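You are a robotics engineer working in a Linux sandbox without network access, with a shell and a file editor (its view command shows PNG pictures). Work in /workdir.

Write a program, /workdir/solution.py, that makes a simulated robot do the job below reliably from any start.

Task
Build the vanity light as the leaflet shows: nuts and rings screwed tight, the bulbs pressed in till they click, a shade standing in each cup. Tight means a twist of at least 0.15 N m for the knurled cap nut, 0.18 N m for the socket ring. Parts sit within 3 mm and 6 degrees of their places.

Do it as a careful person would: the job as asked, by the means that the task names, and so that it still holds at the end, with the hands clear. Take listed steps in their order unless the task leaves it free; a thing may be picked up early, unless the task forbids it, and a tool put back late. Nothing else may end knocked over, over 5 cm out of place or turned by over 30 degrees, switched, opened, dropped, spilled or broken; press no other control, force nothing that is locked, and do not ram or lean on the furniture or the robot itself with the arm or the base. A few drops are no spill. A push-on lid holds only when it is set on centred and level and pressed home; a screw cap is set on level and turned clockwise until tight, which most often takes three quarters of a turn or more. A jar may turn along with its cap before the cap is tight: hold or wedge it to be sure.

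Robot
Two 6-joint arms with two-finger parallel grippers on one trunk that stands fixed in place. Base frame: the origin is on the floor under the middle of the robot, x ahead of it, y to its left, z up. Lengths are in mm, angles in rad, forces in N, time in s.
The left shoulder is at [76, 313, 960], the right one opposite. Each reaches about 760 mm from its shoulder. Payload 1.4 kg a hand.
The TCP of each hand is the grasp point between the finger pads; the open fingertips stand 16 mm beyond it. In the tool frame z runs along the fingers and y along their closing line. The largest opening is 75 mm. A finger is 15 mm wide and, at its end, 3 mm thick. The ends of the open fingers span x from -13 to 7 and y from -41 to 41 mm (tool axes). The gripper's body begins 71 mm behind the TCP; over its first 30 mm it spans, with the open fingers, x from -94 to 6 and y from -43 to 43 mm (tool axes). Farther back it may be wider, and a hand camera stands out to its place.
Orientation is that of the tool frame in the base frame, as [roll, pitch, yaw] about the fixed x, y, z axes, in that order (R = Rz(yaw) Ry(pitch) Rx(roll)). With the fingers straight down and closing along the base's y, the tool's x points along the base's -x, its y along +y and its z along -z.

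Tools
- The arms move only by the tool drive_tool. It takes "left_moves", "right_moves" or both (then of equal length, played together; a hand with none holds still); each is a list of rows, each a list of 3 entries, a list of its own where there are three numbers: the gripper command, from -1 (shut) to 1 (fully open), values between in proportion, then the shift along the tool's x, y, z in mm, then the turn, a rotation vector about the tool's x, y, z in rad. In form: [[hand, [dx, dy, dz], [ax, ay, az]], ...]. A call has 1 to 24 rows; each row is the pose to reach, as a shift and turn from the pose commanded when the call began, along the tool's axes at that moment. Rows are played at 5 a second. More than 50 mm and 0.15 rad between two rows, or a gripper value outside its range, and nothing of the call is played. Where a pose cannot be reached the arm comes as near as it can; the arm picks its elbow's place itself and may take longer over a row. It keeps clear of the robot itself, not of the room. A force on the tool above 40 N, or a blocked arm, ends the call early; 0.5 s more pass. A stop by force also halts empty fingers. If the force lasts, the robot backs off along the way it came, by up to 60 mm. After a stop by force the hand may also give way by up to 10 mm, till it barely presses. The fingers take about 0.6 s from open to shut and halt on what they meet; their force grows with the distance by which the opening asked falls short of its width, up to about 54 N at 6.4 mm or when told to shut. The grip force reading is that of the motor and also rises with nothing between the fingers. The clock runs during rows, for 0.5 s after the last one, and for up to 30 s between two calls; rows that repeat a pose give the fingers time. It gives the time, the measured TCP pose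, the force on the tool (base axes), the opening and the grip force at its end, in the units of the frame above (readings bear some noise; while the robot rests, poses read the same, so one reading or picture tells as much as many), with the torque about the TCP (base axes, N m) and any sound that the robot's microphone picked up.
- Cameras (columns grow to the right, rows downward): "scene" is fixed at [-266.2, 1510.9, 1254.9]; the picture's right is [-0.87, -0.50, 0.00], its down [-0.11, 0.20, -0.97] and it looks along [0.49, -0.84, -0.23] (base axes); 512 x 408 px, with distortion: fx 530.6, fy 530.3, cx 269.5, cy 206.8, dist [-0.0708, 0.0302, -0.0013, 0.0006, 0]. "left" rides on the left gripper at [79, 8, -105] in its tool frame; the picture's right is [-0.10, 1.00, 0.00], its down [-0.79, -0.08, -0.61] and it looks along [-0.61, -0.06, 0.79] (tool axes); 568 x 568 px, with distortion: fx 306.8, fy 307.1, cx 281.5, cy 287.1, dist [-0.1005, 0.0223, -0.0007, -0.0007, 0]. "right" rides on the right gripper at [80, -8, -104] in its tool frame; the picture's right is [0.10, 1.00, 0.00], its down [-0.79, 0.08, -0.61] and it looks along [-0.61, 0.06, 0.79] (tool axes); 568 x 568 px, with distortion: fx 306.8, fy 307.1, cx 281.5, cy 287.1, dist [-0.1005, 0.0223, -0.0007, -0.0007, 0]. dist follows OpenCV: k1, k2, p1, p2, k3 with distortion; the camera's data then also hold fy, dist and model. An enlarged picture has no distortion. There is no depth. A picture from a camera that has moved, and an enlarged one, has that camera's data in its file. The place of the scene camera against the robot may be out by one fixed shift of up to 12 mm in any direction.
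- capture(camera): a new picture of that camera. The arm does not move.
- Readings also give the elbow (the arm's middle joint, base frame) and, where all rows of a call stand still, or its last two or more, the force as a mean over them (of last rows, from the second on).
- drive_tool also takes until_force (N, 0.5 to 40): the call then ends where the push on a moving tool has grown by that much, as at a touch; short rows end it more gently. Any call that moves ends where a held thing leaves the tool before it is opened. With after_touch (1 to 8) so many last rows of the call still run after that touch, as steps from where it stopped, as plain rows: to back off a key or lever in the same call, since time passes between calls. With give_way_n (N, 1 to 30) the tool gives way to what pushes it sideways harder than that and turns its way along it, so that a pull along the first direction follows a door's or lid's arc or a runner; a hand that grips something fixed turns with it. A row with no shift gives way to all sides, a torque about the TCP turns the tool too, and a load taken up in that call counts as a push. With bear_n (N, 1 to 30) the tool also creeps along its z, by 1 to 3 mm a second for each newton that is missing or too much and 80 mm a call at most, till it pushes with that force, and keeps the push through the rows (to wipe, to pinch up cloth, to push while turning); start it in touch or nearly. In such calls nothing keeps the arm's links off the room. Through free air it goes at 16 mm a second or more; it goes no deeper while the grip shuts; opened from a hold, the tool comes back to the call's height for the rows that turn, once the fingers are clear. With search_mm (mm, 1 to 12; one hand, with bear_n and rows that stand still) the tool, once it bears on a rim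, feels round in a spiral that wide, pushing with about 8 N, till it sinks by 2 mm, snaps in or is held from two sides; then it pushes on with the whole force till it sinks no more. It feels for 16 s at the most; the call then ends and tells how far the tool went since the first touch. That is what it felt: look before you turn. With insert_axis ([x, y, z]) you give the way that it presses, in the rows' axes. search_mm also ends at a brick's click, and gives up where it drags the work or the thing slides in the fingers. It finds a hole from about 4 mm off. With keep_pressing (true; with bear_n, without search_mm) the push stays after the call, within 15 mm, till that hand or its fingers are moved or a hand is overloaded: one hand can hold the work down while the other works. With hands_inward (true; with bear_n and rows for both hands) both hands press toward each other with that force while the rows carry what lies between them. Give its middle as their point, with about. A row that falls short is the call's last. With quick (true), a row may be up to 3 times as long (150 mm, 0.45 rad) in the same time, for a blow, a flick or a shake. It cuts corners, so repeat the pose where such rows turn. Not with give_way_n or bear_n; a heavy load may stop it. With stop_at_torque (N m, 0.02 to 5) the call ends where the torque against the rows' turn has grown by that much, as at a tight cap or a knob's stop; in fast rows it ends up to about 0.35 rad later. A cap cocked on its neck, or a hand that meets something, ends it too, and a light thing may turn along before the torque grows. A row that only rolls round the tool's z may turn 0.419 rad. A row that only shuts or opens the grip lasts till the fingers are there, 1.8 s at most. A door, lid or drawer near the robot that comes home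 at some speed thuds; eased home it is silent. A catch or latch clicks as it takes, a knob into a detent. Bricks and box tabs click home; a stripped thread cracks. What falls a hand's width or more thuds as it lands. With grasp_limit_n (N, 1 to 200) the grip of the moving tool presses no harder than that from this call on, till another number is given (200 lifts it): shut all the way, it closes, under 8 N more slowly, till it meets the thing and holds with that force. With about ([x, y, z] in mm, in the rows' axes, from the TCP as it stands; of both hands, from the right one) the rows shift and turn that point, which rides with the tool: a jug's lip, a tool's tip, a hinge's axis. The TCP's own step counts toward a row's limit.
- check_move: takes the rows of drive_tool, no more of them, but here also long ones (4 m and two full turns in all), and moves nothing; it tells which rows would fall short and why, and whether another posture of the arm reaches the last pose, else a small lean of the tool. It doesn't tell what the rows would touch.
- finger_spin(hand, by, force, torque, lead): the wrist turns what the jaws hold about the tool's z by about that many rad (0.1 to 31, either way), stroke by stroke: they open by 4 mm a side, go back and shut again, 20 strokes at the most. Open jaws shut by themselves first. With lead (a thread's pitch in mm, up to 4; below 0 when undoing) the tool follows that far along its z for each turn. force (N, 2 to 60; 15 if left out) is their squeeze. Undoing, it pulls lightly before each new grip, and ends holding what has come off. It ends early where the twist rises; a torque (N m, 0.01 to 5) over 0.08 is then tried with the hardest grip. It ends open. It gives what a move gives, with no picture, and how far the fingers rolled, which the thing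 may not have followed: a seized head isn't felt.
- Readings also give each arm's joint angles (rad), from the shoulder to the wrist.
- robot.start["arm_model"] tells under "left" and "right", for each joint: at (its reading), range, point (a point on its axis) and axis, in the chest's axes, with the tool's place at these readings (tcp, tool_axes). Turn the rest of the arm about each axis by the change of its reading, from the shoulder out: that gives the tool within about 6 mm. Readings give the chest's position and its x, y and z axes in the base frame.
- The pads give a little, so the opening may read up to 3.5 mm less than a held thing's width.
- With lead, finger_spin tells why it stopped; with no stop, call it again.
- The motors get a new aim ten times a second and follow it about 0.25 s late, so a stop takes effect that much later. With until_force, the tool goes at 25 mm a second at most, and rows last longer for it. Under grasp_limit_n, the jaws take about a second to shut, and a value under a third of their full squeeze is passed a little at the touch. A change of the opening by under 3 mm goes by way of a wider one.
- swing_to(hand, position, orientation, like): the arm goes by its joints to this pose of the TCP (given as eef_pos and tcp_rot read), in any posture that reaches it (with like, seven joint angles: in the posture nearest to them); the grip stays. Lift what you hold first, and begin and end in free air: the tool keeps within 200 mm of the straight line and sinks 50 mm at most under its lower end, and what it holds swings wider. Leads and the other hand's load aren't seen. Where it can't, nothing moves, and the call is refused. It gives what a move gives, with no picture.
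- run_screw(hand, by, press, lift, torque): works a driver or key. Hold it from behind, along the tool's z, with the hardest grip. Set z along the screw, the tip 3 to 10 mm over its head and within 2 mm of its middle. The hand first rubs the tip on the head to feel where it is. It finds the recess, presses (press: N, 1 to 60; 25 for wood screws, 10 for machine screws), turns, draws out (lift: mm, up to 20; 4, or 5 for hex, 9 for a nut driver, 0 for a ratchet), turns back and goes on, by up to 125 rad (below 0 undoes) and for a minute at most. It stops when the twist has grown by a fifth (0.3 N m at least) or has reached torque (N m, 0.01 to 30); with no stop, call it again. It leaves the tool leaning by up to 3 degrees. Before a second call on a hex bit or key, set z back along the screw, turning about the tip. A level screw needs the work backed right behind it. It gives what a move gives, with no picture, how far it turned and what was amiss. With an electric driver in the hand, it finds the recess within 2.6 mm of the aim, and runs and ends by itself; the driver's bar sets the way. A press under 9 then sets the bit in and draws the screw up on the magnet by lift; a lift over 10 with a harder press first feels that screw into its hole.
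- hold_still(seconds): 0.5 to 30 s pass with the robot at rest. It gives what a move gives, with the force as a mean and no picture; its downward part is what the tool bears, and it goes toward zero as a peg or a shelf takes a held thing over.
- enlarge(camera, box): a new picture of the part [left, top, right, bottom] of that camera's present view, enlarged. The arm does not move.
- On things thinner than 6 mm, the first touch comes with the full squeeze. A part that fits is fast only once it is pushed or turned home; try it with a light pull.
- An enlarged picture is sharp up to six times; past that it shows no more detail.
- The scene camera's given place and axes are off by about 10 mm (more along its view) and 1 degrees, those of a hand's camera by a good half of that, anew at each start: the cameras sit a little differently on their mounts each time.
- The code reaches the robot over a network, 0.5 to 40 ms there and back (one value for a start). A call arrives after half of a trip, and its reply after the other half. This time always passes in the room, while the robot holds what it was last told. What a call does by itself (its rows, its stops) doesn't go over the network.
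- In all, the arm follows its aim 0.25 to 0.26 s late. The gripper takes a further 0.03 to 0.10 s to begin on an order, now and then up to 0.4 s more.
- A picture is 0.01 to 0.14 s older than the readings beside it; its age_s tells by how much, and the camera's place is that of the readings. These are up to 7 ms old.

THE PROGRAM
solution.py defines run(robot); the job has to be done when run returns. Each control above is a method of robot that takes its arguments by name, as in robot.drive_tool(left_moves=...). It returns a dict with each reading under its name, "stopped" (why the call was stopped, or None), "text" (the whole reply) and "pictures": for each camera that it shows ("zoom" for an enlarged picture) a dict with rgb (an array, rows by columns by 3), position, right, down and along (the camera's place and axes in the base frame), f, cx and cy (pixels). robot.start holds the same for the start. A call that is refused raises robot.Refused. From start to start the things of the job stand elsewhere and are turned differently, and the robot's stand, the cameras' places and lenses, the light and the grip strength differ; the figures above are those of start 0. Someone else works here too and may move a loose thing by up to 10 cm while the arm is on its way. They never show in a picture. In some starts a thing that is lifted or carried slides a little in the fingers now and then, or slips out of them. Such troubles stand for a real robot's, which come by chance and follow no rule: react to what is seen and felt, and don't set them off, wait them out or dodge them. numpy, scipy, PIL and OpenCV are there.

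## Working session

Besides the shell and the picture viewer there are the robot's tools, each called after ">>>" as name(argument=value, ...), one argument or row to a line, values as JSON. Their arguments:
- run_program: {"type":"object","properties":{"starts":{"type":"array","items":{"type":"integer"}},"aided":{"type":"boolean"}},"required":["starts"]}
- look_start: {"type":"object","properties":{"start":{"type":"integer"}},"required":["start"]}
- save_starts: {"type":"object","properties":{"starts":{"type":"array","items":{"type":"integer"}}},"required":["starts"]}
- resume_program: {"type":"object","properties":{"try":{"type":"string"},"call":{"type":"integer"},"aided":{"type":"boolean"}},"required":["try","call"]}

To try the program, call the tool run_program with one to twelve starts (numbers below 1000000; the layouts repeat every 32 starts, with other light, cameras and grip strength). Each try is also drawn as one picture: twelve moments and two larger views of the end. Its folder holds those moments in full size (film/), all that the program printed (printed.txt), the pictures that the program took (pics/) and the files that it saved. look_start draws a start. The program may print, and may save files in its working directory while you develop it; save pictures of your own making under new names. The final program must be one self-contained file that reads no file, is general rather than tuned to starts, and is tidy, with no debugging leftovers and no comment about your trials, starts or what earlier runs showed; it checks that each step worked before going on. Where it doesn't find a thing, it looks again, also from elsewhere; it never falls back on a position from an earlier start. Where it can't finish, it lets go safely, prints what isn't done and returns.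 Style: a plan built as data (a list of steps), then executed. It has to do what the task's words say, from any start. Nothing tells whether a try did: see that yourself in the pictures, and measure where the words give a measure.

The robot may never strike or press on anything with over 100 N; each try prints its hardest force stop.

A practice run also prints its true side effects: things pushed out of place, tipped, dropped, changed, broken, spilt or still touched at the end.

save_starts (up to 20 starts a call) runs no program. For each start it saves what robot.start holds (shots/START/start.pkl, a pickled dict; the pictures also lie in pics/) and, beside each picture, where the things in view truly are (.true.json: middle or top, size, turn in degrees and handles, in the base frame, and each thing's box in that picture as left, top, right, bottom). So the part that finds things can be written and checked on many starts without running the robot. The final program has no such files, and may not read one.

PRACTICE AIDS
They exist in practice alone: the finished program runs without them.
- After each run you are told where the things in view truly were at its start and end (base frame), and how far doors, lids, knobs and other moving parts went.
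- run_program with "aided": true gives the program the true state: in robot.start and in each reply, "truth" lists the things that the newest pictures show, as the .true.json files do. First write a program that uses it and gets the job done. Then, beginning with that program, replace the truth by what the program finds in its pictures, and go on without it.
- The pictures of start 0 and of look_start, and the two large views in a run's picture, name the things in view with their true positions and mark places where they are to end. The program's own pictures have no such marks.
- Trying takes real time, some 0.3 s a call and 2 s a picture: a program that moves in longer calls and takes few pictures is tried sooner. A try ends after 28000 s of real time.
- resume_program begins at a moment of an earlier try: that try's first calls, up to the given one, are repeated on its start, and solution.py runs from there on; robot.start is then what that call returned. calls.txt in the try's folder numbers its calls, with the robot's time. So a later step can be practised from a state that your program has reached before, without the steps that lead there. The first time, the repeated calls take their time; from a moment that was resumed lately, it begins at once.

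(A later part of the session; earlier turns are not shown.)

```bash
cd /workdir/dev; cat src/i_skills.py
```

```text
# --------------------------------------------------------------------------
# The worker: looking round, fetching parts and fitting them
# --------------------------------------------------------------------------

# Places to look at, ahead of and beside the base's middle, with the heading, slant and distance of the look.
LOOKS = np.array([(-60, 0, -0.5, 0.7, 450), (-40, 30, -1.3, 0.5, 380), (-50, 60, 0.1, 0.45, 330),
                  (-20, -20, -0.8, 0.85, 300), (-170, 40, 0.45, 0.25, 330), (-150, 230, 0, 0.25, 340),
                  (70, 260, 0, 0.65, 370), (-70, 260, -1.3, 0.5, 360), (-10, 200, -0.7, 0.45, 330)])
CLOSE_LOOKS = [(-1.2, 0.6), (0.8, 0.6), (-0.2, 0.6), (-0.3, 0.15), (-1.7, 0.4)]
LOOK_SPREAD = np.array([40, 40, 0.35, 0.12, 30])
# The fixtures: where to expect each from the base's middle, its turn, and how far off that may be.
FIXTURES = [('table', (-280, 0, 0), 0, on_table(8, 0.01)),
            ('left leaflet', (55, 195, 0), 0, np.array([12, 12, 0.1, 0.002, 0.04, 0.005])),
            ('right leaflet', (55, -195, 0), 0, np.array([12, 12, 0.1, 0.002, 0.04, 0.005])),
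            ('rack', (-90, 0, 0), -np.pi / 2, on_table(10, 0.03))]
GRIP_PLAY = np.array([1.0, 0.1, 1.0, 0.005, 0.03, 0.005])  # how a part can move between the pads
TIGHT_TWIST = 0.32  # N m, about twice what the leaflet asks for
BACK_SWING, MOST_TURNS = 10.0, 15
SLOT_PLAY = 0.22  # rad that a bulb can turn to either side in its socket, with the give of the pads
# Tries at a mouth: how many times as short of it to begin, how far aside, with which turn and with which push.
TRIES = [(1, 0, 0, 3.2), (1.3, 0, 0.06, 4), (1.2, 1, -0.06, 4), (1.2, -1, 0.12, 4.8), (1.5, 0, -0.12, 4.8), (1, 0, 0, 5.5)]


class Worker:
    def __init__(self, robot, needed):
        """`needed` lists the kind and the place of each part of the lamp."""
        self.scene = Scene(robot)
        self.planner = Planner(self.scene)
        self.scene.base = self.scene.add('base', pose((560, -40, TABLE_HEIGHT), about(UP, -np.pi / 2)), on_table(55, 0.03))
        self.needed, self.mounted, self.fixtures = needed, {}, []
        self.troubles = (Trouble, robot.Refused, np.linalg.LinAlgError)

    def beside_base(self, place, yaw=0.0):
        return self.scene.base.pose() @ pose(rotation=about(UP, np.pi / 2)) @ pose(place, about(UP, yaw))

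    def offset(self, part, place):
        """Where a part is from a pose on the base."""
        return (inverse(self.scene.base.pose() @ place) @ part.pose())[:3, 3]

    def report(self, *what):
        pass

    # Getting about

    def park(self, arm):
        parked = arm.solve(pose((300, 450 * arm.sign, 1020), tool_axes(0, 0.2)))
        if np.abs(arm.joints - parked).max() > 0.1:
            path = self.planner.way(arm, parked)
            if path is None:
                raise Trouble(f'the {arm.side} arm has no clear way out')
            arm.go(path)

    def travel(self, arm, joints):
        self.park(arm.partner)
        path = self.planner.way(arm, joints)
        if path is None:
            raise Trouble(f'the {arm.side} arm has no clear way')
        arm.go(path)

    # Looking

    def look_at(self, arm, target, heading, slant, distance):
        """A picture of a place, which also calibrates the arm on the base; None if that fails."""
        joints = self.planner.viewpoint(arm, target, heading * arm.sign, slant, distance, TABLE_HEIGHT + 160)
        if joints is None or self.planner.way(arm, joints) is None:
            return None
        arm.grip = FULL_OPENING
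        self.travel(arm, joints)
        view = arm.picture()
        self.scene.see_fingers(view)
        tries, enough = (2, GOOD_FIT) if arm.calibrated else (30, SURE_FIT)
        arm.calibrated |= self.scene.observe(view, [self.scene.base], 10000, tries, enough).get(self.scene.base, 0) > enough
        return view if arm.calibrated else None

    def look_round(self, arm, looks):
        """Pictures of places near the base, one after the other."""
        self.park(arm.partner)
        for ahead, aside, *look in looks:
            if view := self.look_at(arm, self.beside_base((ahead, aside * arm.sign, 0))[:3, 3], *look):
                yield view

    def look_closely(self, kind, where):
        """A survey of enlarged pictures of the place where a part may be."""
        survey, (middle, radius) = Survey(self.scene, 0.8), BOUNDS[kind]
        middle = carry(where, middle)
        for arm in sorted(self.scene.arms, key=lambda arm: -arm.sign * middle[1]):
            self.park(arm.partner)
            for heading, slant in CLOSE_LOOKS:
                if self.look_at(arm, middle, heading, slant, 280):
                    survey.keep(arm.close_up(middle, 70 + 2 * radius))
                    if len(survey.views_of_part(kind, where, 3)) == 3:
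                        return survey
        return survey

    def find_base(self, looks):
        for arm in self.scene.arms:
            if any(self.look_round(arm, looks)):
                self.fixtures = [self.scene.add(kind, self.beside_base(place, yaw), on_table(1), self.scene.base)
                                 for kind, place, yaw, _ in FIXTURES]
                self.scene.table = self.fixtures[0]
                return
        raise Trouble('the base is not in sight')

    def take_stock(self):
        """Brings the scene up to date; while parts are missing, looks again from other places."""
        for stray in (0, 1, 1.5):
            looks = LOOKS + stray * LOOK_SPREAD * self.scene.random.normal(size=LOOKS.shape)
            if not self.fixtures:
                self.find_base(looks)
            survey = Survey(self.scene)
            for arm in self.scene.arms:
                for view in self.look_round(arm, looks):
                    survey.keep(view)
            if not self.find_parts(survey):
                return

    def find_parts(self, survey):
        """Keeps the parts that are still where they were and seeks the others; returns the kinds not found."""
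        for part in self.scene.loose():
            where, spread = part.pose(), resting_spread(part.kind, part.pose(), 2)
            if not (is_upright(where) and survey.refit(part, where, spread, GOOD_FIT)):
                close = self.look_closely(part.kind, where) if self.scene.may_rest(part) else None
                if not (close and close.refit(part, where, np.maximum(spread, TUMBLED / 2), CLOSE_FIT)):
                    self.scene.things.remove(part)
        known = Counter(thing.kind for thing in self.scene.things)
        missing = list((Counter(kind for kind, _ in self.needed) - known).elements())
        self.fit_fixtures(survey)
        if 'bar' in missing:
            survey.accept(survey.find_bar(), missing)
        survey.find_upright(missing)
        self.fit_fixtures(survey)
        for kind in sorted(set(missing) & set(FOOT_RADIUS)):
            finds = []
            for suspect in survey.suspects(kind):
                finds += self.look_closely(kind, suspect.where).find_near(suspect)
                survey.accept(finds, missing)
                if kind not in missing:
                    break
            survey.accept(finds, missing, CLOSE_FIT)
        self.report('missing', missing)
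        return missing

    def fit_fixtures(self, survey):
        for thing, (_, place, yaw, spread) in zip(self.fixtures, FIXTURES):
            survey.refit(thing, self.beside_base(place, yaw), spread, FAIR_FIT)

    def sight_lamp(self, arm):
        """Calibrates an arm on the lamp in its present posture."""
        view, landmarks = arm.picture(), self.scene.landmarks()
        for cup in landmarks[:-1]:
            cup.loosen(on_table(0.3) * [1, 1, 0, 0, 0, 0])
        if max(self.scene.observe(view, landmarks, tries=3, enough=FAIR_FIT).values(), default=1) < FAIR_FIT:
            arm.doubt()
            self.scene.observe(view, landmarks, 10000, 12)

    def check_around(self, arm, point):
        """Makes sure that the loose parts near a point still stand where they stood."""
        fits = self.scene.observe(arm.picture(), [self.scene.base] + self.scene.loose(), tries=3)
        for part, quality in fits.items():
            if part is not self.scene.base and quality < GOOD_FIT and length(part.middle() - point) < 200:
                self.measure(arm, part, [part], resting_spread(part.kind, part.pose(), 1.5), 0.25)

    def measure(self, arm, part, things, spread, enough=GOOD_FIT, axes=None):
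        """Fits a part and some other things in a close view, more widely if the first try fails; a hidden part passes."""
        view = arm.picture() if part.kind == 'bar' else arm.close_up(part.middle(), max(100, 2.6 * part.radius))
        for widening, tries in ((1, 1), (3, 8)):
            part.loosen(widening * np.asarray(spread), axes)
            fits = self.scene.observe(view, things, tries=tries)
            if fits.get(part, 0) > enough or (part not in fits and tries == 1):
                return view
            things = [part]
        raise Trouble(f'the {part.kind} is not where it should be')

    def inspect(self, arm, play, spin_too=False):
        """Measures the carried part against the base."""
        view = self.measure(arm, arm.held, [*self.scene.landmarks(), arm.held], GRIP_PLAY * play, FAIR_FIT, arm.pose() @ pose(PINCH))
        if spin_too and arm.held.kind == 'bulb':
            self.scene.find_spin(view, arm.held)

    # Taking and leaving

    def settle(self, arm, tool):
        """Takes the pinch the last few millimetres down, without touching what is below."""
        wanted = tool @ pose(PINCH)
        for _ in range(3):
            lowered = arm.trimmed(pose(PINCH), wanted, [9, 9, 0.1, 9, 9, 9], SHOULDER)
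            miss = difference(wanted, arm.pose(lowered) @ pose(PINCH))[:3]
            if abs(miss @ tool[:3, 1]) < 2 and abs(miss @ np.cross(tool[:3, 1], UP)) < 1.5:
                break
            arm.steady(arm.trimmed(pose(PINCH), wanted, [0.3, 0.3, 0.1, 0.01, 0.01, 0.02], SHOULDER + SMOOTH_JOINTS))
        arm.sink((arm.pose() @ pose(PINCH) - wanted)[2, 3])

    def pick(self, arm, part, grasp):
        """Takes a part; returns False instead if a closer look shows it turned otherwise than the grasp assumes."""
        assumed = part.pose()
        hover = arm.solve(raised(assumed @ grasp, HOVER))
        arm.grip = opening_for(part.kind, grasp)
        if np.abs(arm.joints - hover).max() > 0.1:
            self.travel(arm, self.planner.drawn_back(arm, hover, TABLE_HEIGHT + 150, 0)[0])
            self.check_around(arm, part.middle())
        self.travel(arm, hover)
        view = self.measure(arm, part, [part], resting_spread(part.kind, assumed, 1), GOOD_FIT if is_upright(assumed) else FAIR_FIT)
        if part.kind == 'bulb' and not part.examined:
            self.scene.find_spin(view, part)
            part.examined = True
            if length(difference(part.pose(), assumed)[3:]) > 0.15:
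                return False
        arm.glide(arm.before_sinking(part.pose() @ grasp, 6))
        self.measure(arm, part, [part], resting_spread(part.kind, part.pose(), 0.5), FAIR_FIT)
        self.settle(arm, part.pose() @ grasp)
        self.report('grasp', difference(part.pose() @ grasp @ pose(PINCH), arm.pose() @ pose(PINCH)))
        arm.set_grip(0, HANDLING[part.kind].squeeze)
        if abs(arm.opening - width_of(part.kind, grasp) + 1) > 4:
            raise Trouble(f'the fingers missed the {part.kind}')
        part.came_from = part.pose()
        self.take_over(arm, part)
        arm.glide(raised(arm.pose(), HOVER), 14)
        return True

    @staticmethod
    def take_over(arm, part):
        """Notes that a part now rides on the hand, centred between the pads."""
        pinch = arm.pose() @ pose(PINCH)
        gripped = carry(inverse(part.pose()), pinch[:3, 3]) * ([1, 0, 1] if part.kind == 'bar' else UP)
        off_centre = carry(inverse(pinch) @ part.pose(), gripped)[1]
        part.put(shifted(part.pose(), -off_centre * pinch[:3, 1]), [1, 0.3, 1, 0.02, 0.04, 0.03], arm, pinch)
        arm.held = part

    def let_go(self, arm, where, rise):
        """Opens the hand from a part that comes to rest at this pose, and draws it up."""
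        part, arm.held = arm.held, None
        opening = opening_for(part.kind, inverse(part.anchor))
        part.put(where, on_table(1, 0.02), self.scene.base)
        part.examined = False
        arm.release(opening)
        arm.glide(raised(arm.pose(), rise), 14)

    def set_down(self, arm, placing=None):
        """Leaves the carried part on a free spot, if possible on one from which it can go to its place."""
        part = arm.held
        options = [(20 * DETOUR, part.came_from)]
        placing = 0 * GRASPS[part.kind][0][..., 0, 0] if placing is None else placing
        for spot, _, onward in self.planner.stopovers(part, part.came_from, placing):
            cost, spin = self.planner.best_spin(arm, spot)
            options.append((cost + onward, spot @ spin))
        spot = min(options, key=lambda option: option[0])[1]
        self.travel(arm, arm.solve(shifted(spot, 25 * UP) @ inverse(part.anchor)))
        self.scene.observe(arm.picture(), [self.scene.base] + [other for other in self.scene.loose() if other is not part])
        self.inspect(arm, 2)
        arm.glide(arm.before_sinking(spot @ inverse(part.anchor), 6))
        self.settle(arm, shifted(spot, -UP) @ inverse(part.anchor))
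        self.let_go(arm, shifted(spot, (part.pose() - spot)[:3, 3] * [1, 1, 0]), HOVER)

    def move_aside(self, part):
        """Takes a part to a free spot, by its ends if no usual grasp reaches it; says if it could."""
        placing = self.planner.grasp_costs(part.kind, *self.planner.placement(part.kind, dict(self.needed)[part.kind]))
        for _ in range(2):
            cost, arm, grasp = self.planner.detour(part, placing)
            if not np.isfinite(cost):
                cost, arm, grasp = self.planner.endwise(part)
            self.report('detour', cost, grasp[2, 1], part)
            if np.isfinite(cost) and self.pick(arm, part, grasp):
                self.inspect(arm, 2, True)
                self.set_down(arm, placing)
                return True
        return False

    def get_at(self, part):
        """Brings a hemmed-in part into the open, or else takes one of its neighbours away."""
        gaps = {other: length(other.middle() - part.middle()) - other.radius for other in self.scene.loose()}
        if not any(self.move_aside(other) for other in sorted(gaps, key=lambda other: (other is not part, gaps[other])) if gaps[other] < 70):
            raise Trouble(f'the {part.kind} cannot be reached')

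    def make_room(self, *_):
        """Moves aside each part that the growing lamp would hem in."""
        for part in self.planner.hemmed_in([key for key in self.needed if key not in self.mounted]):
            self.move_aside(part)

    def fetch(self, kind, x):
        """Takes a part in such a way that it can go to its place; returns the arm and the part's turn there."""
        places = [x] + [other for key, other in self.needed if key == kind and other != x and (kind, other) not in self.mounted]
        for _ in range(8):
            part, (cost, arm, grasp) = self.planner.choose(kind, places)
            self.report('choice', arm.side, cost, np.degrees(np.arctan2(-grasp[2, 0], -grasp[2, 2])), grasp[:3, 3])
            if not np.isfinite(cost):
                self.get_at(part)
            elif self.pick(arm, part, grasp):
                self.inspect(arm, 2, True)
                cost, spin = self.planner.best_spin(arm, *self.planner.placement(kind, x))
                if cost < DETOUR:
                    return arm, spin
                self.set_down(arm, self.planner.grasp_costs(kind, *self.planner.placement(kind, x)))
        raise Trouble(f'no grasp suits the {kind}')

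    # Fitting

    def over(self, arm, place, height):
        """The tool pose that holds the carried part this high over a pose on the base."""
        return shifted(self.scene.base.pose() @ place, height * UP) @ inverse(arm.held.anchor)

    def aimed(self, arm, place):
        """Joints near the present ones that put the carried part at a pose on the base."""
        turns = {'bar': [0.004, 0.02, 0.001], 'bulb': [0.02, 0.02, 0.01]}.get(arm.held.kind, [0.02, 0.02, 0.05])
        return arm.trimmed(arm.held.anchor, self.scene.base.pose() @ place, [0.1] * 3 + turns, SHOULDER + SMOOTH_JOINTS)

    def upright(self, arm, place):
        """Joints that hold the carried part upright at the level of a pose on the base, over where it now is."""
        return arm.solve(self.over(arm, place @ pose(self.offset(arm.held, place) * [1, 1, 0]), 0))

    def enter(self, arm, mouth):
        """Slants the carried part so that its low edge drops in, drags it till it catches, and rights it."""
        part, fit = arm.held, FITS[arm.held.kind]
        facing = (inverse(self.scene.base.pose()) @ arm.pose() @ arm.camera.anchor)[:3, 2] * [1, 1, 0]
        facing = unit({'bar': LEFT, 'bulb': np.sign(facing)}.get(part.kind, facing))
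        way = facing * np.sign(fit.short)
        for short, aside, yaw, push in TRIES:
            start = mouth[:3, 3] - short * fit.short * facing + aside * np.cross(facing, UP)
            axes = about(np.cross(facing, UP), fit.slant) @ about(UP, yaw * (part.kind == 'bulb')) @ mouth[:3, :3]
            arm.glide(arm.before_sinking(self.over(arm, pose(start, axes), 0), 8), 8)
            self.inspect(arm, 0.7)
            arm.drag(self.aimed(arm, pose(start - UP, axes)), self.scene.base.pose()[:3, :3] @ way, short * abs(fit.short) + fit.beyond, push)
            self.report('dragged', short, difference(part.pose(), self.scene.base.pose() @ mouth), arm.reply[arm.side + '_contact_force'])
            if length(self.offset(part, mouth)[:2]) < 8:
                depth = np.clip(self.offset(part, mouth)[2], -9, -5)
                turned = shifted(mouth, depth * UP) @ pose(rotation=about(UP, yaw * (part.kind == 'bulb')))
                arm.wriggle(self.upright(arm, turned), push / 2)
                self.report('righted', difference(part.pose(), self.scene.base.pose() @ mouth))
                self.inspect(arm, [0.7, 0.7, 0.7, 0.7, 1.5, 0.7])
                self.report('entered', difference(part.pose(), self.scene.base.pose() @ mouth), arm.camera.pose()[:3, 2])
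                offset = self.offset(part, mouth)
                if offset[2] < -2.7 and length(offset[:2]) < fit.astray:
                    return
            arm.glide(shifted(arm.pose(), (9 - min(self.offset(part, mouth)[2], 0)) * UP), 6)
        raise Trouble(f'the {part.kind} did not go on')

    def lower(self, arm, place):
        """Works the carried part down as far as the fingers can follow; let go there, it slides home."""
        heights = np.arange(0, 25, 2.0)
        joints = arm.solve(np.array([self.over(arm, place, height) for height in heights]))
        gaps = np.minimum(*(self.scene.clearance(arm, joints, opening) for opening in (arm.opening, opening_for(arm.held.kind))))
        lowest, before = max(heights[gaps < 2] + 2, default=0), np.inf
        for _ in range(12):
            height = self.offset(arm.held, place)[2]
            stuck = height > before - 4
            self.report('lowered', lowest, self.offset(arm.held, place))
            if height < lowest + (9 if stuck else 3.5):
                return
            if stuck:
                arm.glide(self.over(arm, place, height + 6), 6)
                self.inspect(arm, 2)
            arm.wriggle(arm.solve(self.over(arm, place, max(height - 15, lowest - 1))))
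            before = height
        raise Trouble(f'the {arm.held.kind} is stuck on its way down')

    def press_home(self, arm, place):
        """Pushes the carried part in, ever harder and leaning it either way, till it clicks."""
        forward = unit(np.cross((inverse(self.scene.base.pose()) @ arm.pose())[:3, 1], UP))
        for force, shift in ((4, 0), (6, 0), (7, 2.5), (7, -2.5), (8, 5), (8, -5)):
            if arm.held.clicked:
                return
            arm.wriggle(arm.solve(self.over(arm, shifted(place, shift * forward), 0)), force)
            self.report('home', force, self.offset(arm.held, place), arm.reply[arm.side + '_contact_force'])
        if not arm.held.clicked:
            raise Trouble(f'the {arm.held.kind} did not click')

    def straighten(self, arm):
        """Turns a seated bulb, lightly held, against one side of its slot and then back to the middle."""
        axis = pose(arm.held.pose()[:3, 3])
        angles = SLOT_PLAY * np.add.outer([1, 0, -1, -1, -1, -0.5, 0], [0, 1, -1])
        tools = axis @ pose(rotation=about(UP, angles)) @ inverse(axis) @ arm.pose()
        costs = self.planner.costs(arm, tools, arm.opening)
        self.report('turns', costs)
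        if np.isfinite(costs).any():
            with suppress(Slip):
                arm.set_grip(0, 9)
                arm.follow(arm.solve(tools[:, costs.argmin()]))

    def in_place(self, part, x, lowest, highest):
        """Whether a part stands upright at its place, with its foot between two heights; a bulb must have clicked."""
        where = inverse(self.scene.base.pose()) @ part.pose()
        play = 5 if part.kind == 'bulb' else 2.5
        self.report('seat', where[:3, 3] - [x, 0, lowest], part)
        return (length(where[:2, 3] - [x, 0]) < 3.5 and lowest - play < where[2, 3] < highest + play and where[2, 2] > 0.99
                and (part.clicked or part.kind != 'bulb'))

    def check_seat(self, arm, part, x, lowest, highest):
        """Looks at a part on the lamp, and counts it as mounted only if it is in place."""
        part.fitted = False
        self.mounted.pop((part.kind, x), None)
        self.sight_lamp(arm)
        spread = [0.5, 0.5, 1.5 + (highest - lowest) / 3, 0.01, 0.01, 0.005]
        self.measure(arm, part, [*self.scene.landmarks(), part], spread, FAIR_FIT)
        if not self.in_place(part, x, lowest, highest):
            raise Trouble(f'the {part.kind} does not sit in its place')
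        self.note_mounted(part, x, lowest, highest)

    def note_mounted(self, part, x, lowest, highest):
        """Takes a part to stand upright at its place, within the play that it has there."""
        along, across, height = self.offset(part, pose((x, 0, 0)))
        foot = np.clip([x + along, across, height], [x - 0.8, -0.8, lowest], [x + 0.8, 0.8, highest])
        spread = [0.6, 0.6, 0.2 + (highest - lowest) / 4, 0.003, 0.003, 0.003]
        part.put(self.scene.base.pose() @ pose(foot), spread, self.scene.base)
        part.fitted, self.mounted[part.kind, x] = True, part

    def put_on(self, kind, x):
        fit = FITS[kind]
        for part in self.scene.loose():
            if part.kind == kind and self.in_place(part, x, fit.seat, fit.rest):
                return self.note_mounted(part, x, fit.seat, fit.rest)
        for part in self.scene.loose():
            offset = self.offset(part, pose((x, 0, PAN_TOP)))
            if offset[2] > 0 and length(offset[:2]) < 30 + part.radius:
                self.move_aside(part)
        arm, spin = self.fetch(kind, x)
        part = arm.held
        clear, mouth, rest = (pose((x, 0, height)) @ spin for height in fit[:3])
        self.travel(arm, arm.solve(self.over(arm, clear, 18)))
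        self.sight_lamp(arm)
        self.inspect(arm, 2, True)
        if fit.clear > fit.mouth:
            arm.glide(self.over(arm, mouth, 22))
        part.clicked = False
        self.enter(arm, mouth)
        if kind == 'bulb':
            self.press_home(arm, rest)
            self.straighten(arm)
        else:
            self.lower(arm, rest)
        self.let_go(arm, self.scene.base.pose() @ rest, fit.clear + 12 - fit.rest)
        self.check_seat(arm, part, x, fit.rest, fit.rest)

    def screw_tight(self, kind, x):
        if (kind, x) not in self.mounted:
            self.put_on(kind, x)
        part, fit, screwing = self.mounted[kind, x], FITS[kind], SCREWING[kind]
        arm, tools = self.planner.stroke(kind, x)
        arm.grip = screwing.apart
        self.travel(arm, arm.solve(raised(self.scene.base.pose() @ tools[0], HOVER)))
        self.check_seat(arm, part, x, fit.seat, fit.rest + 1.5)
        tools = self.scene.base.pose() @ tools
        arm.glide(raised(tools[0], BACK_SWING))
        arm.follow(spaced(arm.solve(raised(tools, BACK_SWING)), 44))
        idle, lift, stroke = arm.twist(), 0.0, STROKE_STEP * (len(tools) - 1)
        self.report('stroke', arm.side, stroke, idle, arm.pose()[2, :3])
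        for _ in np.arange(0, MOST_TURNS * 2 * np.pi, stroke):
            lift = np.clip(lift + 0.7 * self.swing_back(arm, tools, lift, screwing.apart), -6, 6)
            twist = arm.turn_shut(arm.solve(tools), screwing.shut) - idle
            self.report('turned', _ + stroke, twist, arm.opening, arm.reply[arm.side + '_finger_force'], lift, ((arm.pose() - tools[-1]) @ pose(PINCH))[:3, 3])
            if twist > 0.13:
                self.swing_back(arm, tools, lift, screwing.apart)
                if self.tighten(arm, arm.solve(tools), idle):
                    break
        else:
            raise Trouble(f'the {kind} turns without getting tight')
        arm.release(screwing.apart)
        self.swing_back(arm, tools, BACK_SWING, screwing.apart)
        arm.glide(raised(arm.pose(), HOVER - BACK_SWING), 14)
        part.put(self.scene.base.pose() @ pose((x, 0, fit.seat)), [0.3, 0.3, 1, 0, 0, 0], self.scene.base)
        self.check_seat(arm, part, x, fit.seat, fit.seat)

    def swing_back(self, arm, tools, lift, opening):
        """Takes the open hand in an arc back to the start of a stroke; returns how much too low it ends."""
        arc = arm.solve(raised(tools, BACK_SWING))
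        way_back = spaced([arm.joints, *arc[:np.argmin(length(arc - arm.joints)) + 1][::-1]], 46)
        descent = np.linspace(arc[0], arm.solve(raised(tools[0], lift)), 4)
        arm.release(opening, [*way_back, *descent[1:], descent[-1]])
        self.report('back', ((arm.pose() - tools[0]) @ pose(PINCH))[:3, 3])
        if ((arm.pose() - tools[0]) @ pose(PINCH))[2, 3] > max(lift, 0) + 8:  # a finger stands on the part
            arm.glide(raised(tools[0], 2 * BACK_SWING))
            arm.glide(raised(tools[0], lift), 6)
        return ((tools[0] - arm.pose()) @ pose(PINCH))[2, 3]

    def tighten(self, arm, path, idle):
        """One stroke in small steps with the hardest grip; says if the twist got high enough."""
        try:
            arm.set_grip(0, 200)
            for joints in spaced(path, 10):
                arm.follow([joints])
                self.report('tighten', arm.twist() - idle)
                if arm.twist() - idle > TIGHT_TWIST:
                    return True
        except Slip:
            pass
        return False
```

```bash
cd /workdir/dev; cat src/j_plan.py src/f_scene.py
```

```text
    # Getting out of trouble

    def withdraw(self, arm):
        """Frees a hand: what it still holds is set down on the table, and the arm is parked."""
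        part = arm.held
        if part and arm.opening < width_of(part.kind, inverse(part.anchor)) - 5:
            arm.held = None
            part.put(part.pose(), on_table(1), self.scene.base)
        if not arm.held and arm.grip < arm.opening - 1:
            arm.release(arm.opening + 12)
        height = TABLE_HEIGHT + 150 + (part.radius if arm.held else 0)
        if arm.pose()[2, 3] < height:
            arm.go([self.planner.drawn_back(arm, arm.joints, z, 0)[0] for z in np.linspace(arm.pose()[2, 3], height, 6)], 14)
        if arm.held:
            self.set_down(arm)
        self.park(arm)

    def stand_clear(self, arm):
        """Frees a hand for good; a part that cannot be taken away is left where it is."""
        for _ in range(3):
            try:
                return self.withdraw(arm)
            except self.troubles as trouble:
                print(f'stand clear: {trouble}')
        arm.release(FULL_OPENING)

    def carry_out(self, step):
        """Does one step; after trouble it frees the hands, looks round and tries again, if possible in another way."""
        for arm in self.scene.arms:
            arm.mishaps = arm.mishaps[:0]
        for attempt in range(ATTEMPTS):
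            try:
                if attempt:
                    for arm in sorted(self.scene.arms, key=lambda arm: abs(arm.pose()[1, 3])):
                        self.withdraw(arm)
                if attempt or not self.fixtures:
                    self.take_stock()
                step.action(self, step.kind, step.place)
                return True
            except self.troubles as trouble:
                print(f'{describe(step)}: {trouble}')
                for arm in self.scene.arms:
                    arm.mishaps = np.vstack([arm.mishaps, arm.joints])
        return False


# --------------------------------------------------------------------------
# The job, in the leaflet's order. A place is measured along the base from its middle.
# --------------------------------------------------------------------------

Step = namedtuple('Step', 'action kind place')

LAMPS = (0.0, -110.0, 110.0)
ATTEMPTS = 5
PLAN = [
    Step(Worker.make_room, None, None),
    Step(Worker.put_on, 'bar', 0.0),
    *(Step(action, 'nut', x) for x in STUDS for action in (Worker.put_on, Worker.screw_tight)),
    *(Step(Worker.put_on, 'sleeve', x) for x in LAMPS),
    *(Step(Worker.put_on, 'cup', x) for x in LAMPS),
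    *(Step(action, 'ring', x) for x in LAMPS for action in (Worker.put_on, Worker.screw_tight)),
    *(Step(Worker.put_on, 'bulb', x) for x in LAMPS),
    *(Step(Worker.put_on, 'shade', x) for x in LAMPS),
]


def describe(step):
    return step.action.__name__.replace('_', ' ') + (f' the {step.kind} at {step.place:+.0f} mm' if step.kind else '')


def run(robot):
    worker = Worker(robot, list(dict.fromkeys((step.kind, step.place) for step in PLAN if step.kind)))
    steps = list(PLAN)
    while steps and worker.carry_out(steps[0]):
        steps.pop(0)
    for arm in worker.scene.arms:
        worker.stand_clear(arm)
    print('Not done: ' + '; '.join(map(describe, steps)) if steps else 'The lamp is built.')


# --------------------------------------------------------------------------
# The scene: all things and both arms, what a picture says of them, and what is in the way
# --------------------------------------------------------------------------

FAIR_FIT, GOOD_FIT, SURE_FIT = 0.3, 0.4, 0.56
FAR_ENOUGH, ELBOW_ROOM = 30.0, 15.0
TOUCHABLE = {'table': 3.0, 'base': 1.0, 'bar': 3.0, 'rack': 1.0, 'cup': 1.0}  # a near miss of these is less grave
ROBOT_BODY = Hull(corners_of((-200, -500, 0), (166, 500, 862)))


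class Scene:
    def __init__(self, robot):
        self.belief = Belief()
        self.arms = [Arm(robot, side, self.belief) for side in ('left', 'right')]
        self.arms[1].partner, self.arms[0].partner = self.arms
        self.fingers = {arm: Thing(self.belief, 'fingers', arm.pose(), (0.5, 0.2, 0.5, 0.002, 0.004, 0.002), arm)
                        for arm in self.arms}
        self.things = []
        self.base = self.table = None
        self.random = np.random.default_rng(0)

    def add(self, kind, where, spread, parent=None):
        self.things.append(Thing(self.belief, kind, where, spread, parent))
        return self.things[-1]

    def loose(self):
        return [thing for thing in self.things if thing.kind in HANDLING and not thing.fitted]

    def fitted(self, *kinds):
        return [thing for thing in self.things if thing.fitted and thing.kind in kinds]

    def landmarks(self):
        """What shows best where the lamp is: its cups, and then the base."""
        return self.fitted('cup') + [self.base]

    def hands(self, camera):
        return [(hand_shape(arm.opening), inverse(arm.pose()) @ camera) for arm in self.arms]

    def blockers(self, camera, middle, radius, leave_out=None):
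        """The things that may hide a ball from a camera, each with the camera's pose in its axes."""
        eye, sight = camera[:3, 3], middle - camera[:3, 3]
        found = []
        for thing in self.things:
            centre = thing.middle()
            share = np.clip((centre - eye) @ sight / (sight @ sight), 0, 1)
            near = length(eye + share * sight - centre) < thing.radius + radius
            if near and thing is not leave_out and (thing is not self.table or eye[2] < thing.pose()[2, 3] + 5):
                found.append((thing.shape, inverse(thing.pose()) @ camera))
        return found

    def sight(self, view, thing, blockers, budget, tries):
        """The best fit of a thing; until one is sure, further tries start from other likely poses."""
        expected, sensitivity = self.belief.relation(view.arm.camera, thing)
        covariance = sensitivity @ self.belief.covariance @ sensitivity.T
        fits = [track(view, thing.shape, expected, covariance, blockers, budget)]
        for twist in self.random.multivariate_normal(np.zeros(6), covariance, tries - 1):
            if fits[-1] and fits[-1].quality > SURE_FIT:
                break
            fits.append(track(view, thing.shape, expected @ twisted(twist), covariance / 5, blockers, budget))
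        return max(filter(None, fits), key=lambda fit: fit.quality, default=None)

    def see_fingers(self, view):
        """Learns where a camera sits on its hand from the open fingers in its picture."""
        sighting = self.sight(view, self.fingers[view.arm], [], 10000, 5)
        if sighting and sighting.quality > SURE_FIT:
            self.belief.learn(view.arm.camera, self.fingers[view.arm], sighting)

    def find_spin(self, view, bulb):
        """Turns the belief of a bulb about its own axis to where its tongue fits a close view best."""
        camera = view.arm.camera.pose()
        expected, blockers = inverse(camera) @ bulb.pose(), self.hands(camera) + self.blockers(camera, bulb.middle(), 40, bulb)
        if (view.outline(bulb.shape, expected, blockers).points[:, 2] < TONGUE - 1).sum() < 18:
            return
        covariance, options = np.diag([0.5, 0.5, 0.3, 0.02, 0.02, 0.06]) ** 2, []
        for spin in pose(rotation=about(UP, np.arange(-9, 9) * np.pi / 18)):
            if fit := track(view, bulb.shape, expected @ spin, covariance, blockers, 200):
                angle = twist_of(inverse(expected) @ fit.pose)[5]
                options.append((fit.quality + 0.05 * np.exp(-(angle / 0.15) ** 2), angle))
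        bulb.spin(max(options, default=(0, 0))[1])

    def observe(self, view, things, budget=5000, tries=1, enough=GOOD_FIT):
        """Learns from one picture; returns how well each thing fitted that should show in it."""
        fits = {}
        for thing in things:
            camera = view.arm.camera.pose()
            blockers = self.hands(camera) + self.blockers(camera, thing.middle(), thing.radius, thing)
            sighting = self.sight(view, thing, blockers, budget, tries)
            if sighting:
                fits[thing] = sighting.quality
                if sighting.quality > enough:
                    self.belief.learn(view.arm.camera, thing, sighting)
        return fits

    def gap_at(self, points, things=None):
        """How far points are from some solids, by default from all on the table."""
        gaps = [thing.shape.distance(carry(inverse(thing.pose()), points.reshape(-1, 3)))
                for thing in things or self.things if things or thing is not self.table]
        return np.min(gaps, 0).reshape(points.shape[:-1])

    def may_rest(self, part):
        """Whether a part is near enough to something else to lie on it."""
        return self.gap_at(carry(part.pose(), part.shape.skin()), [thing for thing in self.things if thing is not part]).min() < 12

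    def beside(self, points, parts):
        """How far points are from the space in and over some standing parts."""
        gaps = [length((points - part.middle())[..., :2]) - FOOT_RADIUS[part.kind] for part in parts if part.kind in FOOT_RADIUS]
        return np.min([np.full(points.shape[:-1], np.inf)] + gaps, 0)

    def room_at(self, points):
        return np.minimum(self.gap_at(points), self.beside(points, self.things))

    def clearance(self, arm, joints, opening, load=None, company=True):
        """The least gap between an arm and all else, for each set of joints.

        `load` holds points of a carried part in tool axes; `company` says if the other arm counts.
        """
        things = [thing for thing in self.things if thing is not arm.held]
        middles, reaches = np.array([thing.middle() for thing in things]), [thing.radius for thing in things]
        other_centres, other_radii = arm.partner.bulk(arm.partner.joints)
        result = []
        for some in np.array_split(joints, len(joints) // 150 + 1):
            centres, radii = arm.balls(some, opening, load)
            points, radii = centres.reshape(-1, 3), np.tile(radii, len(some))
            gaps = np.minimum(ROBOT_BODY.distance(points) - radii, FAR_ENOUGH)
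            if company:
                gaps = np.minimum(gaps, (cdist(points, other_centres) - other_radii).min(1) - radii - ELBOW_ROOM)
            for thing, near in zip(things, cdist(middles, points) - radii < np.add(reaches, FAR_ENOUGH)[:, None]):
                if near.any():
                    gap = thing.shape.distance(carry(inverse(thing.pose()), points[near])) - radii[near]
                    gaps[near] = np.minimum(gaps[near], gap + TOUCHABLE.get(thing.kind, 0))
            result.append(gaps.reshape(centres.shape[:2]).min(1))
        refused = 150 * cdist(joints, arm.refused).min(1, initial=np.inf) - 15
        return np.minimum(np.concatenate(result), refused)
```

```bash
cd /workdir/dev; cat src/e_arm.py
```

```text
# --------------------------------------------------------------------------
# One arm: where it truly is, and how to move it in spite of its friction
# --------------------------------------------------------------------------

OFFSET_SPREAD = np.array([0.015, 0.015, 0.015, 0.045, 0.045, 0.045])
SAG = np.array([1, 1, 0.7, 8.5, 12, 4]) / 1000  # rad per N m, beyond what the motors read
SAG_SPREAD = np.array([0.5, 0.5, 0.8, 3, 5, 7]) / 1000
WOBBLE_SPREAD = np.array([0.0011, 0.0013, 0.0016, 0.002, 0.002, 0.002])  # play and reading noise
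FRICTION_LAG = np.array([4.5, 24, 16, 15, 11, 11]) / 1000  # how far a moving joint trails its aim
RESTING_LAG = np.array([0, -3, -3, 0, 0, 0]) / 1000
STIFFNESS = np.array([80, 80, 80, 10, 10, 10])  # N m per rad
SHOULDER = np.array([0, 1, 0, 0, 0, 0]) * 0.1
SMOOTH_JOINTS = np.array([1, 0, 0, 1, 1, 1]) * 0.1  # the shoulder and the elbow stick and then jump
FOLDING = np.array([0, -0.5, 1, -0.5, 0, 0])  # draws the hand straight in
WEIGHTS = {'bar': 1.8, 'shade': 0.8}
ROW_SHIFT, ROW_TURN, ROWS_PER_CALL = 48.0, 0.145, 24


def spaced(waypoints, pace):
    """Joints along a path, one set a row, at most `pace` mm apart and slower at both ends."""
    waypoints = np.array(waypoints)
    fine = np.vstack([waypoints[:1]] + [np.linspace(a, b, 9)[1:] for a, b in zip(waypoints, waypoints[1:])])
    travel = np.r_[0, np.cumsum(row_sizes(fine) + 1e-9)]
    rows = int(travel[-1] / pace) + 2
    speed = np.minimum(1, np.minimum(np.arange(rows) + 1, rows - np.arange(rows)) / 2)
    marks = np.cumsum(speed) / speed.sum() * travel[-1]
    return np.array([np.interp(marks, travel, column) for column in fine.T]).T


def row_sizes(path):
    """The tool's steps along a path of joints; a turn counts like the shift that takes as long."""
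    tools = chain(path)[0]
    steps = inverse(tools[:-1]) @ tools[1:]
    turns = Rotation.from_matrix(steps[:, :3, :3]).magnitude()
    return np.maximum(length(steps[:, :3, 3]), turns * ROW_SHIFT / ROW_TURN)


class Arm:
    """`joints` are as read and `aim` as commanded; `pose` is the tool's believed true pose."""

    def __init__(self, robot, side, belief):
        self.robot, self.side, self.belief = robot, side, belief
        self.sign = 1 if side == 'left' else -1
        self.given_mount = pose((60, 300 * self.sign, 960))
        self.mount = Frame(belief, self.given_mount, (12, 7, 7, 0.01, 0.014, 0.003))
        self.block = belief.enrol(self, 18)
        self.errors = np.outer([0, 1, 0], SAG)  # offset, sag and wobble of each joint
        belief.renew(self.block, np.diag(np.r_[OFFSET_SPREAD, SAG_SPREAD, WOBBLE_SPREAD] ** 2))
        self.joints, self.opening = self.read_joints(robot.start), robot.start[side + '_grip_width']
        self.aim, self.grip = self.joints, FULL_OPENING
        self.held, self.partner, self.calibrated = None, None, False
        self.refused = np.zeros((0, 6))  # postures beyond which the robot would not go
        self.mishaps = np.zeros((0, 6))  # postures in which the present step went wrong
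        picture = robot.start['pictures'][side]
        axes = Rotation.from_matrix(np.c_[picture['right'], picture['down'], picture['along']]).as_matrix()
        lens = self.pose() @ inverse(self.given_pose(self.joints)) @ pose(picture['position'], axes)
        self.wide = View(picture, self)
        self.camera = Frame(belief, lens, (4, 4, 10, 0.006, 0.006, 0.006), self, lens)

    # Where the arm is

    def given_pose(self, joints):
        return self.given_mount @ chain(joints)[0]

    def stretch(self):
        """The motors make up for the wrist's offset by reaching out this share of a link, less so near full reach."""
        return 0.9 * self.errors[0, 3]

    def least_bend(self):
        return max(0.16, 2 * abs(self.stretch()) ** 0.5)

    def limits(self):
        return JOINT_LOW + np.eye(6)[2] * self.least_bend(), JOINT_HIGH

    def true_joints(self, joints):
        offset, sag, wobble = self.errors
        bend = np.maximum(joints[..., 2:3] - STRAIGHT_ELBOW, 0.9 * self.least_bend())
        return joints + offset + sag * gravity_torques(joints) + wobble + FOLDING * 2 * self.stretch() ** 2 / bend ** 3

    def pose(self, joints=None):
        return self.mount.pose() @ chain(self.true_joints(self.joints if joints is None else joints))[0]

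    def solve(self, tool, least_bend=0.0):
        """The joint readings at which the tool truly has this pose."""
        joints = true = joints_for(inverse(self.mount.pose()) @ tool, least_bend)
        for _ in range(3):
            joints = joints + true - self.true_joints(joints)
        return joints

    def bulk(self, joints):
        """Centres and radii of a few large balls that hold the whole arm."""
        tool, points, _ = chain(self.true_joints(joints))
        centres = np.concatenate([LINK_BALLS[:, :6] @ points, carry(tool, BULKY_HAND[:, :3])], -2)
        return carry(self.mount.pose(), centres), np.r_[LINK_BALLS[:, 6], BULKY_HAND[:, 3]]

    def balls(self, joints, opening, load=None):
        """Centres and radii of many small balls that fill the arm and its load."""
        tool, points, _ = chain(self.true_joints(joints))
        load = np.zeros((0, 3)) if load is None else load
        hand = np.vstack([HAND_BALLS[:, :3] + np.outer(HAND_BALLS[:, 4], LEFT) * opening / 2, load])
        centres = np.concatenate([LINK_BALLS[:, :6] @ points, carry(tool, hand)], -2)
        radii = np.r_[LINK_BALLS[:, 6], HAND_BALLS[:, 3] + SPARE_ROOM, np.zeros(len(load))]
        return carry(self.mount.pose(), centres), radii

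    def twists(self, joints):
        return adjoint(self.mount.pose()) @ joint_twists(self.true_joints(joints))

    def trimmed(self, riding, wanted, tolerances, leeway):
        """Joints that bring a frame riding on the tool near a pose; each joint moves only by about its leeway."""
        joints = self.joints
        for _ in range(3):
            at = self.pose(joints) @ riding
            slopes = adjoint(pose(-at[:3, 3])) @ self.twists(joints) / np.c_[tolerances]
            gone = slopes @ (joints - self.joints) + difference(wanted, at) / tolerances
            slopes = slopes * leeway
            joints = self.joints + leeway * np.linalg.solve(slopes.T @ slopes + np.eye(6), slopes.T @ gone)
        return joints

    def sensitivity(self):
        result, twists = self.mount.sensitivity(), self.twists(self.joints)
        result[:, self.block] += np.hstack([twists, twists * gravity_torques(self.joints), twists])
        return result

    def absorb(self, step):
        self.errors += step.reshape(3, 6)

    def read_joints(self, reply):
        """The joints that fit both the angle readings and the pose reading."""
        angles = np.array(reply[self.side + '_joint angles'])[[0, 1, 3, 4, 5, 6]]
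        joints = (angles - np.array([0, 0, 1, 1, 1, 0]) * np.pi / 2) * [-self.sign, 1, 1, 1, self.sign, self.sign]
        axes = Rotation.from_euler('xyz', reply[self.side + '_tcp_rot']).as_matrix()
        tool, scale = chain(joints)[0], np.repeat([0.003, 1], 3)
        miss = twist_of(inverse(self.given_mount @ tool) @ pose(reply[self.side + '_eef_pos'], axes)) * scale
        slopes = scale[:, None] * (adjoint(inverse(tool)) @ joint_twists(joints))
        return joints + np.linalg.solve(slopes.T @ slopes + np.eye(6), slopes.T @ miss)

    def assume(self, joints, opening):
        """Takes the arm to be at these joints; the farther it went, the more its wobble changed."""
        moved = length(joints - self.joints)
        keep = np.exp(-moved / 0.3 - min(40 * moved, 0.16))
        self.belief.renew(slice(self.block.stop - 6, self.block.stop), np.diag(WOBBLE_SPREAD ** 2), keep)
        self.errors[2] *= keep
        self.joints, self.opening = joints, opening

    def doubt(self):
        """Allows for the arm being farther from where it is believed than is usual."""
        wobble = slice(self.block.stop - 6, self.block.stop)
        self.belief.covariance[wobble, wobble] += np.diag(4 * WOBBLE_SPREAD) ** 2

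    def note(self, reply):
        self.assume(self.read_joints(reply), reply[self.side + '_grip_width'])
        self.reply = reply

    # How it moves

    def rows(self, aims, grips):
        """The rows of drive_tool that lead from the present aim through these."""
        steps = [twist_of(step) for step in inverse(chain(self.aim)[0]) @ chain(aims)[0]]
        return [[2 * grip / FULL_OPENING - 1, step[:3].tolist(), step[3:].tolist()] for grip, step in zip(grips, steps)]

    def drive(self, aims, grips=None, **options):
        """Commands these joints and openings, a row each; by default the grip stays."""
        rows = np.c_[np.vstack([self.aim, aims]), np.r_[self.grip, [self.grip] * len(aims) if grips is None else grips]]
        rows[:, 2] = np.maximum(rows[:, 2], STRAIGHT_ELBOW + self.least_bend() - 0.11)
        while (long := np.flatnonzero(row_sizes(rows[:, :6]) > ROW_SHIFT)).size:
            rows = np.insert(rows, long + 1, (rows[long] + rows[long + 1]) / 2, 0)
        for some in np.array_split(rows[1:], (len(rows) - 2) // ROWS_PER_CALL + 1):
            reply = self.robot.drive_tool(**{self.side + '_moves': self.rows(some[:, :6], some[:, 6])}, **options)
            self.note(reply)
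            self.partner.note(reply)
            self.aim, self.grip = some[-1, :6], some[-1, 6]
            if self.held:
                self.held.clicked |= any(sound in reply['text'] for sound in ('snap', 'click'))
                self.held.clicked &= 'heard: pop' not in reply['text']
            if 'out of reach' in reply['text']:
                self.refused = np.vstack([self.refused, self.joints])
            if reply['stopped'] or 'out of reach' in reply['text']:
                self.catch_up()
                self.partner.catch_up()
                if 'left the tool' in reply['text']:
                    raise Slip(f'the {self.side} hand lost its hold')
                raise Trouble(f'the {self.side} arm was stopped: {reply["stopped"] or "out of reach"}')

    def catch_up(self):
        """Commands the arm to just where it is, as a stop leaves the commanded pose unknown."""
        self.aim = self.joints
        position, orientation, angles = (list(self.reply[f'{self.side}_{name}']) for name in ('eef_pos', 'tcp_rot', 'joint angles'))
        with suppress(self.robot.Refused):
            self.note(self.robot.swing_to(hand=self.side, position=position, orientation=orientation, like=angles))

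    def lead(self, joints, force):
        """How far the aim has to lie beyond these joints to bear the load and press with a force."""
        if not self.held:
            return RESTING_LAG
        slopes = self.slopes(self.held.anchor[:3, 3], joints)
        return RESTING_LAG + (force + WEIGHTS.get(self.held.kind, 0.2) * UP) @ slopes / 1000 / STIFFNESS

    def aims(self, path, force=0.0):
        """The aims that make the readings follow these joints: each moving joint is led by its friction lag."""
        at, way, aims = self.joints, np.zeros(6), []
        for joints in path:
            moving = np.abs(joints - at) > 0.0005
            way, at = np.where(moving, np.sign(joints - at), way), np.where(moving, joints, at)
            aims.append(joints + way * FRICTION_LAG + self.lead(joints, force))
        return aims

    def follow(self, path, force=0.0, rest=1):
        aims = self.aims(path, force)
        self.drive(aims + aims[-1:] * rest)

    def go(self, waypoints, pace=36.0, **options):
        self.follow(spaced([self.joints] + list(waypoints), pace), **options)

    def glide(self, tool, pace=10.0, rest=2, **options):
        """Goes straight to a tool pose."""
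        start = self.pose()
        step = twist_of(inverse(start) @ tool)
        self.go(self.solve(start @ twisted(np.outer(np.linspace(0, 1, 5)[1:], step))), pace, rest=rest, **options)

    def steady(self, joints):
        """Shakes the smooth joints free of their friction, ever less, so that they come to rest as asked."""
        joints = np.where(SMOOTH_JOINTS, joints, self.joints)
        shake = np.outer(np.r_[np.linspace(2.0, 0.7, 14) * np.resize([1, 1, -1, -1], 14), 0], FRICTION_LAG * (SMOOTH_JOINTS > 0))
        self.drive(joints + self.lead(joints, 0) + shake)

    def slopes(self, point, joints):
        """How a point that rides on the tool moves with each joint."""
        return (adjoint(pose(-carry(self.pose(joints), point))) @ self.twists(joints))[:3]

    def shoulder_turn(self, depth, joints=None):
        """The change of the joints by which the shoulder alone lowers the tool."""
        return -depth / self.slopes(PINCH, self.joints if joints is None else joints)[2, 1] * (SHOULDER > 0)

    def before_sinking(self, tool, depth):
        joints = self.solve(tool)
        return self.pose(joints - self.shoulder_turn(depth, joints))

    def sink(self, depth):
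        """Lowers the tool by the shoulder alone, and pushes on if friction holds it back."""
        goal = self.joints + self.shoulder_turn(depth)
        self.follow(np.linspace(self.joints, goal, 4)[1:])
        for _ in range(4):
            missing = ((self.pose() - self.pose(goal)) @ pose(PINCH))[2, 3]
            if missing < 1.5:
                return
            self.drive([self.aim + self.shoulder_turn(min(missing, 4))] * 2)

    def drag(self, start, way, distance, push):
        """Sets the carried part down at a posture and slides it along a level way, pushing lightly and shaking."""
        slopes = self.slopes(self.held.anchor[:3, 3], start)
        self.steady(start)
        landed = start + self.lead(start, 0) + FRICTION_LAG * (SHOULDER > 0)
        pushing = start + self.lead(start, -push * UP) + FRICTION_LAG * (SHOULDER > 0)
        onward = np.linalg.pinv(slopes * [1, 1, 0, 1, 0, 0]) @ way
        sway = FRICTION_LAG * [1.6, 0, 0, 0, 1.6 * np.sign(slopes[:, 0] @ slopes[:, 4]), 1.3]
        sliding = pushing + np.outer(np.linspace(0, distance, 17), onward) + np.outer(np.resize([1, 1, -1, -1], 17), sway)
        self.drive(np.vstack([np.linspace(self.aim, landed, 5)[1:], np.linspace(landed, pushing, 4)[1:], sliding]))

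    def wriggle(self, joints, force=0.0):
        """Goes to a posture and pushes down there, while the wrist shakes the carried part free of friction and ledges."""
        share = np.minimum(np.arange(1, 13) / 8, 1)
        lag = np.sign((joints - self.joints).round(3)) * FRICTION_LAG * (SMOOTH_JOINTS == 0)
        lag[1] = FRICTION_LAG[1] if force else lag[1]
        lead = self.lead(joints, -force * UP) + lag
        shake = np.outer([1.6, 1.6, -1.6, -1.6] * 2 + [1.2, -1.2, 0, 0], FRICTION_LAG * (SMOOTH_JOINTS > 0))
        leads = lead + np.outer(np.maximum(1 - 2 * share, 0), self.aim - self.joints - lead)
        self.drive(self.joints + np.outer(share, joints - self.joints) + leads + shake)

    def twist(self):
        """The torque that resists a clockwise turn, seen from above, with the joints' friction in it."""
        return self.reply[self.side + '_wrist_torque'][2]

    def turn_shut(self, path, opening):
        """Shuts the fingers and follows a path; returns the twist at its end, endless if they slipped."""
        aims = [self.aim] + self.aims(spaced(path, 46))
        try:
            self.drive(aims + aims[-1:], [opening] * (len(aims) + 1), grasp_limit_n=200)
        except Slip:
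            return np.inf
        return self.twist()

    def release(self, opening, path=()):
        """Stops pushing, opens the fingers and then follows a path."""
        for _ in range(3):
            aims = self.aims([self.joints, self.joints, *path])
            try:
                return self.drive(aims, [self.grip] + [min(opening, FULL_OPENING)] * (len(aims) - 1))
            except Slip:
                self.grip = min(opening, FULL_OPENING)

    def set_grip(self, opening, force=None):
        self.grip = float(np.clip(opening, 0, FULL_OPENING))
        self.drive([self.aim], **({'grasp_limit_n': force} if force else {}))

    # What it sees

    def picture(self):
        return View(self.robot.capture(camera=self.side)['pictures'][self.side], self)

    def close_up(self, point, span):
        """An enlarged picture of `span` mm around a point."""
        seen, wide = carry(inverse(self.camera.pose()), point), self.wide
        half = np.clip(wide.focal[0] * span / 2 / length(seen), wide.size[0] / 12, wide.size[0] / 2 - 1)
        middle = np.clip(wide.project(seen), half, wide.size - half)
        box = np.r_[middle - half, middle + half].round().tolist()
        return View(self.robot.enlarge(camera=self.side, box=box)['pictures']['zoom'], self)
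```

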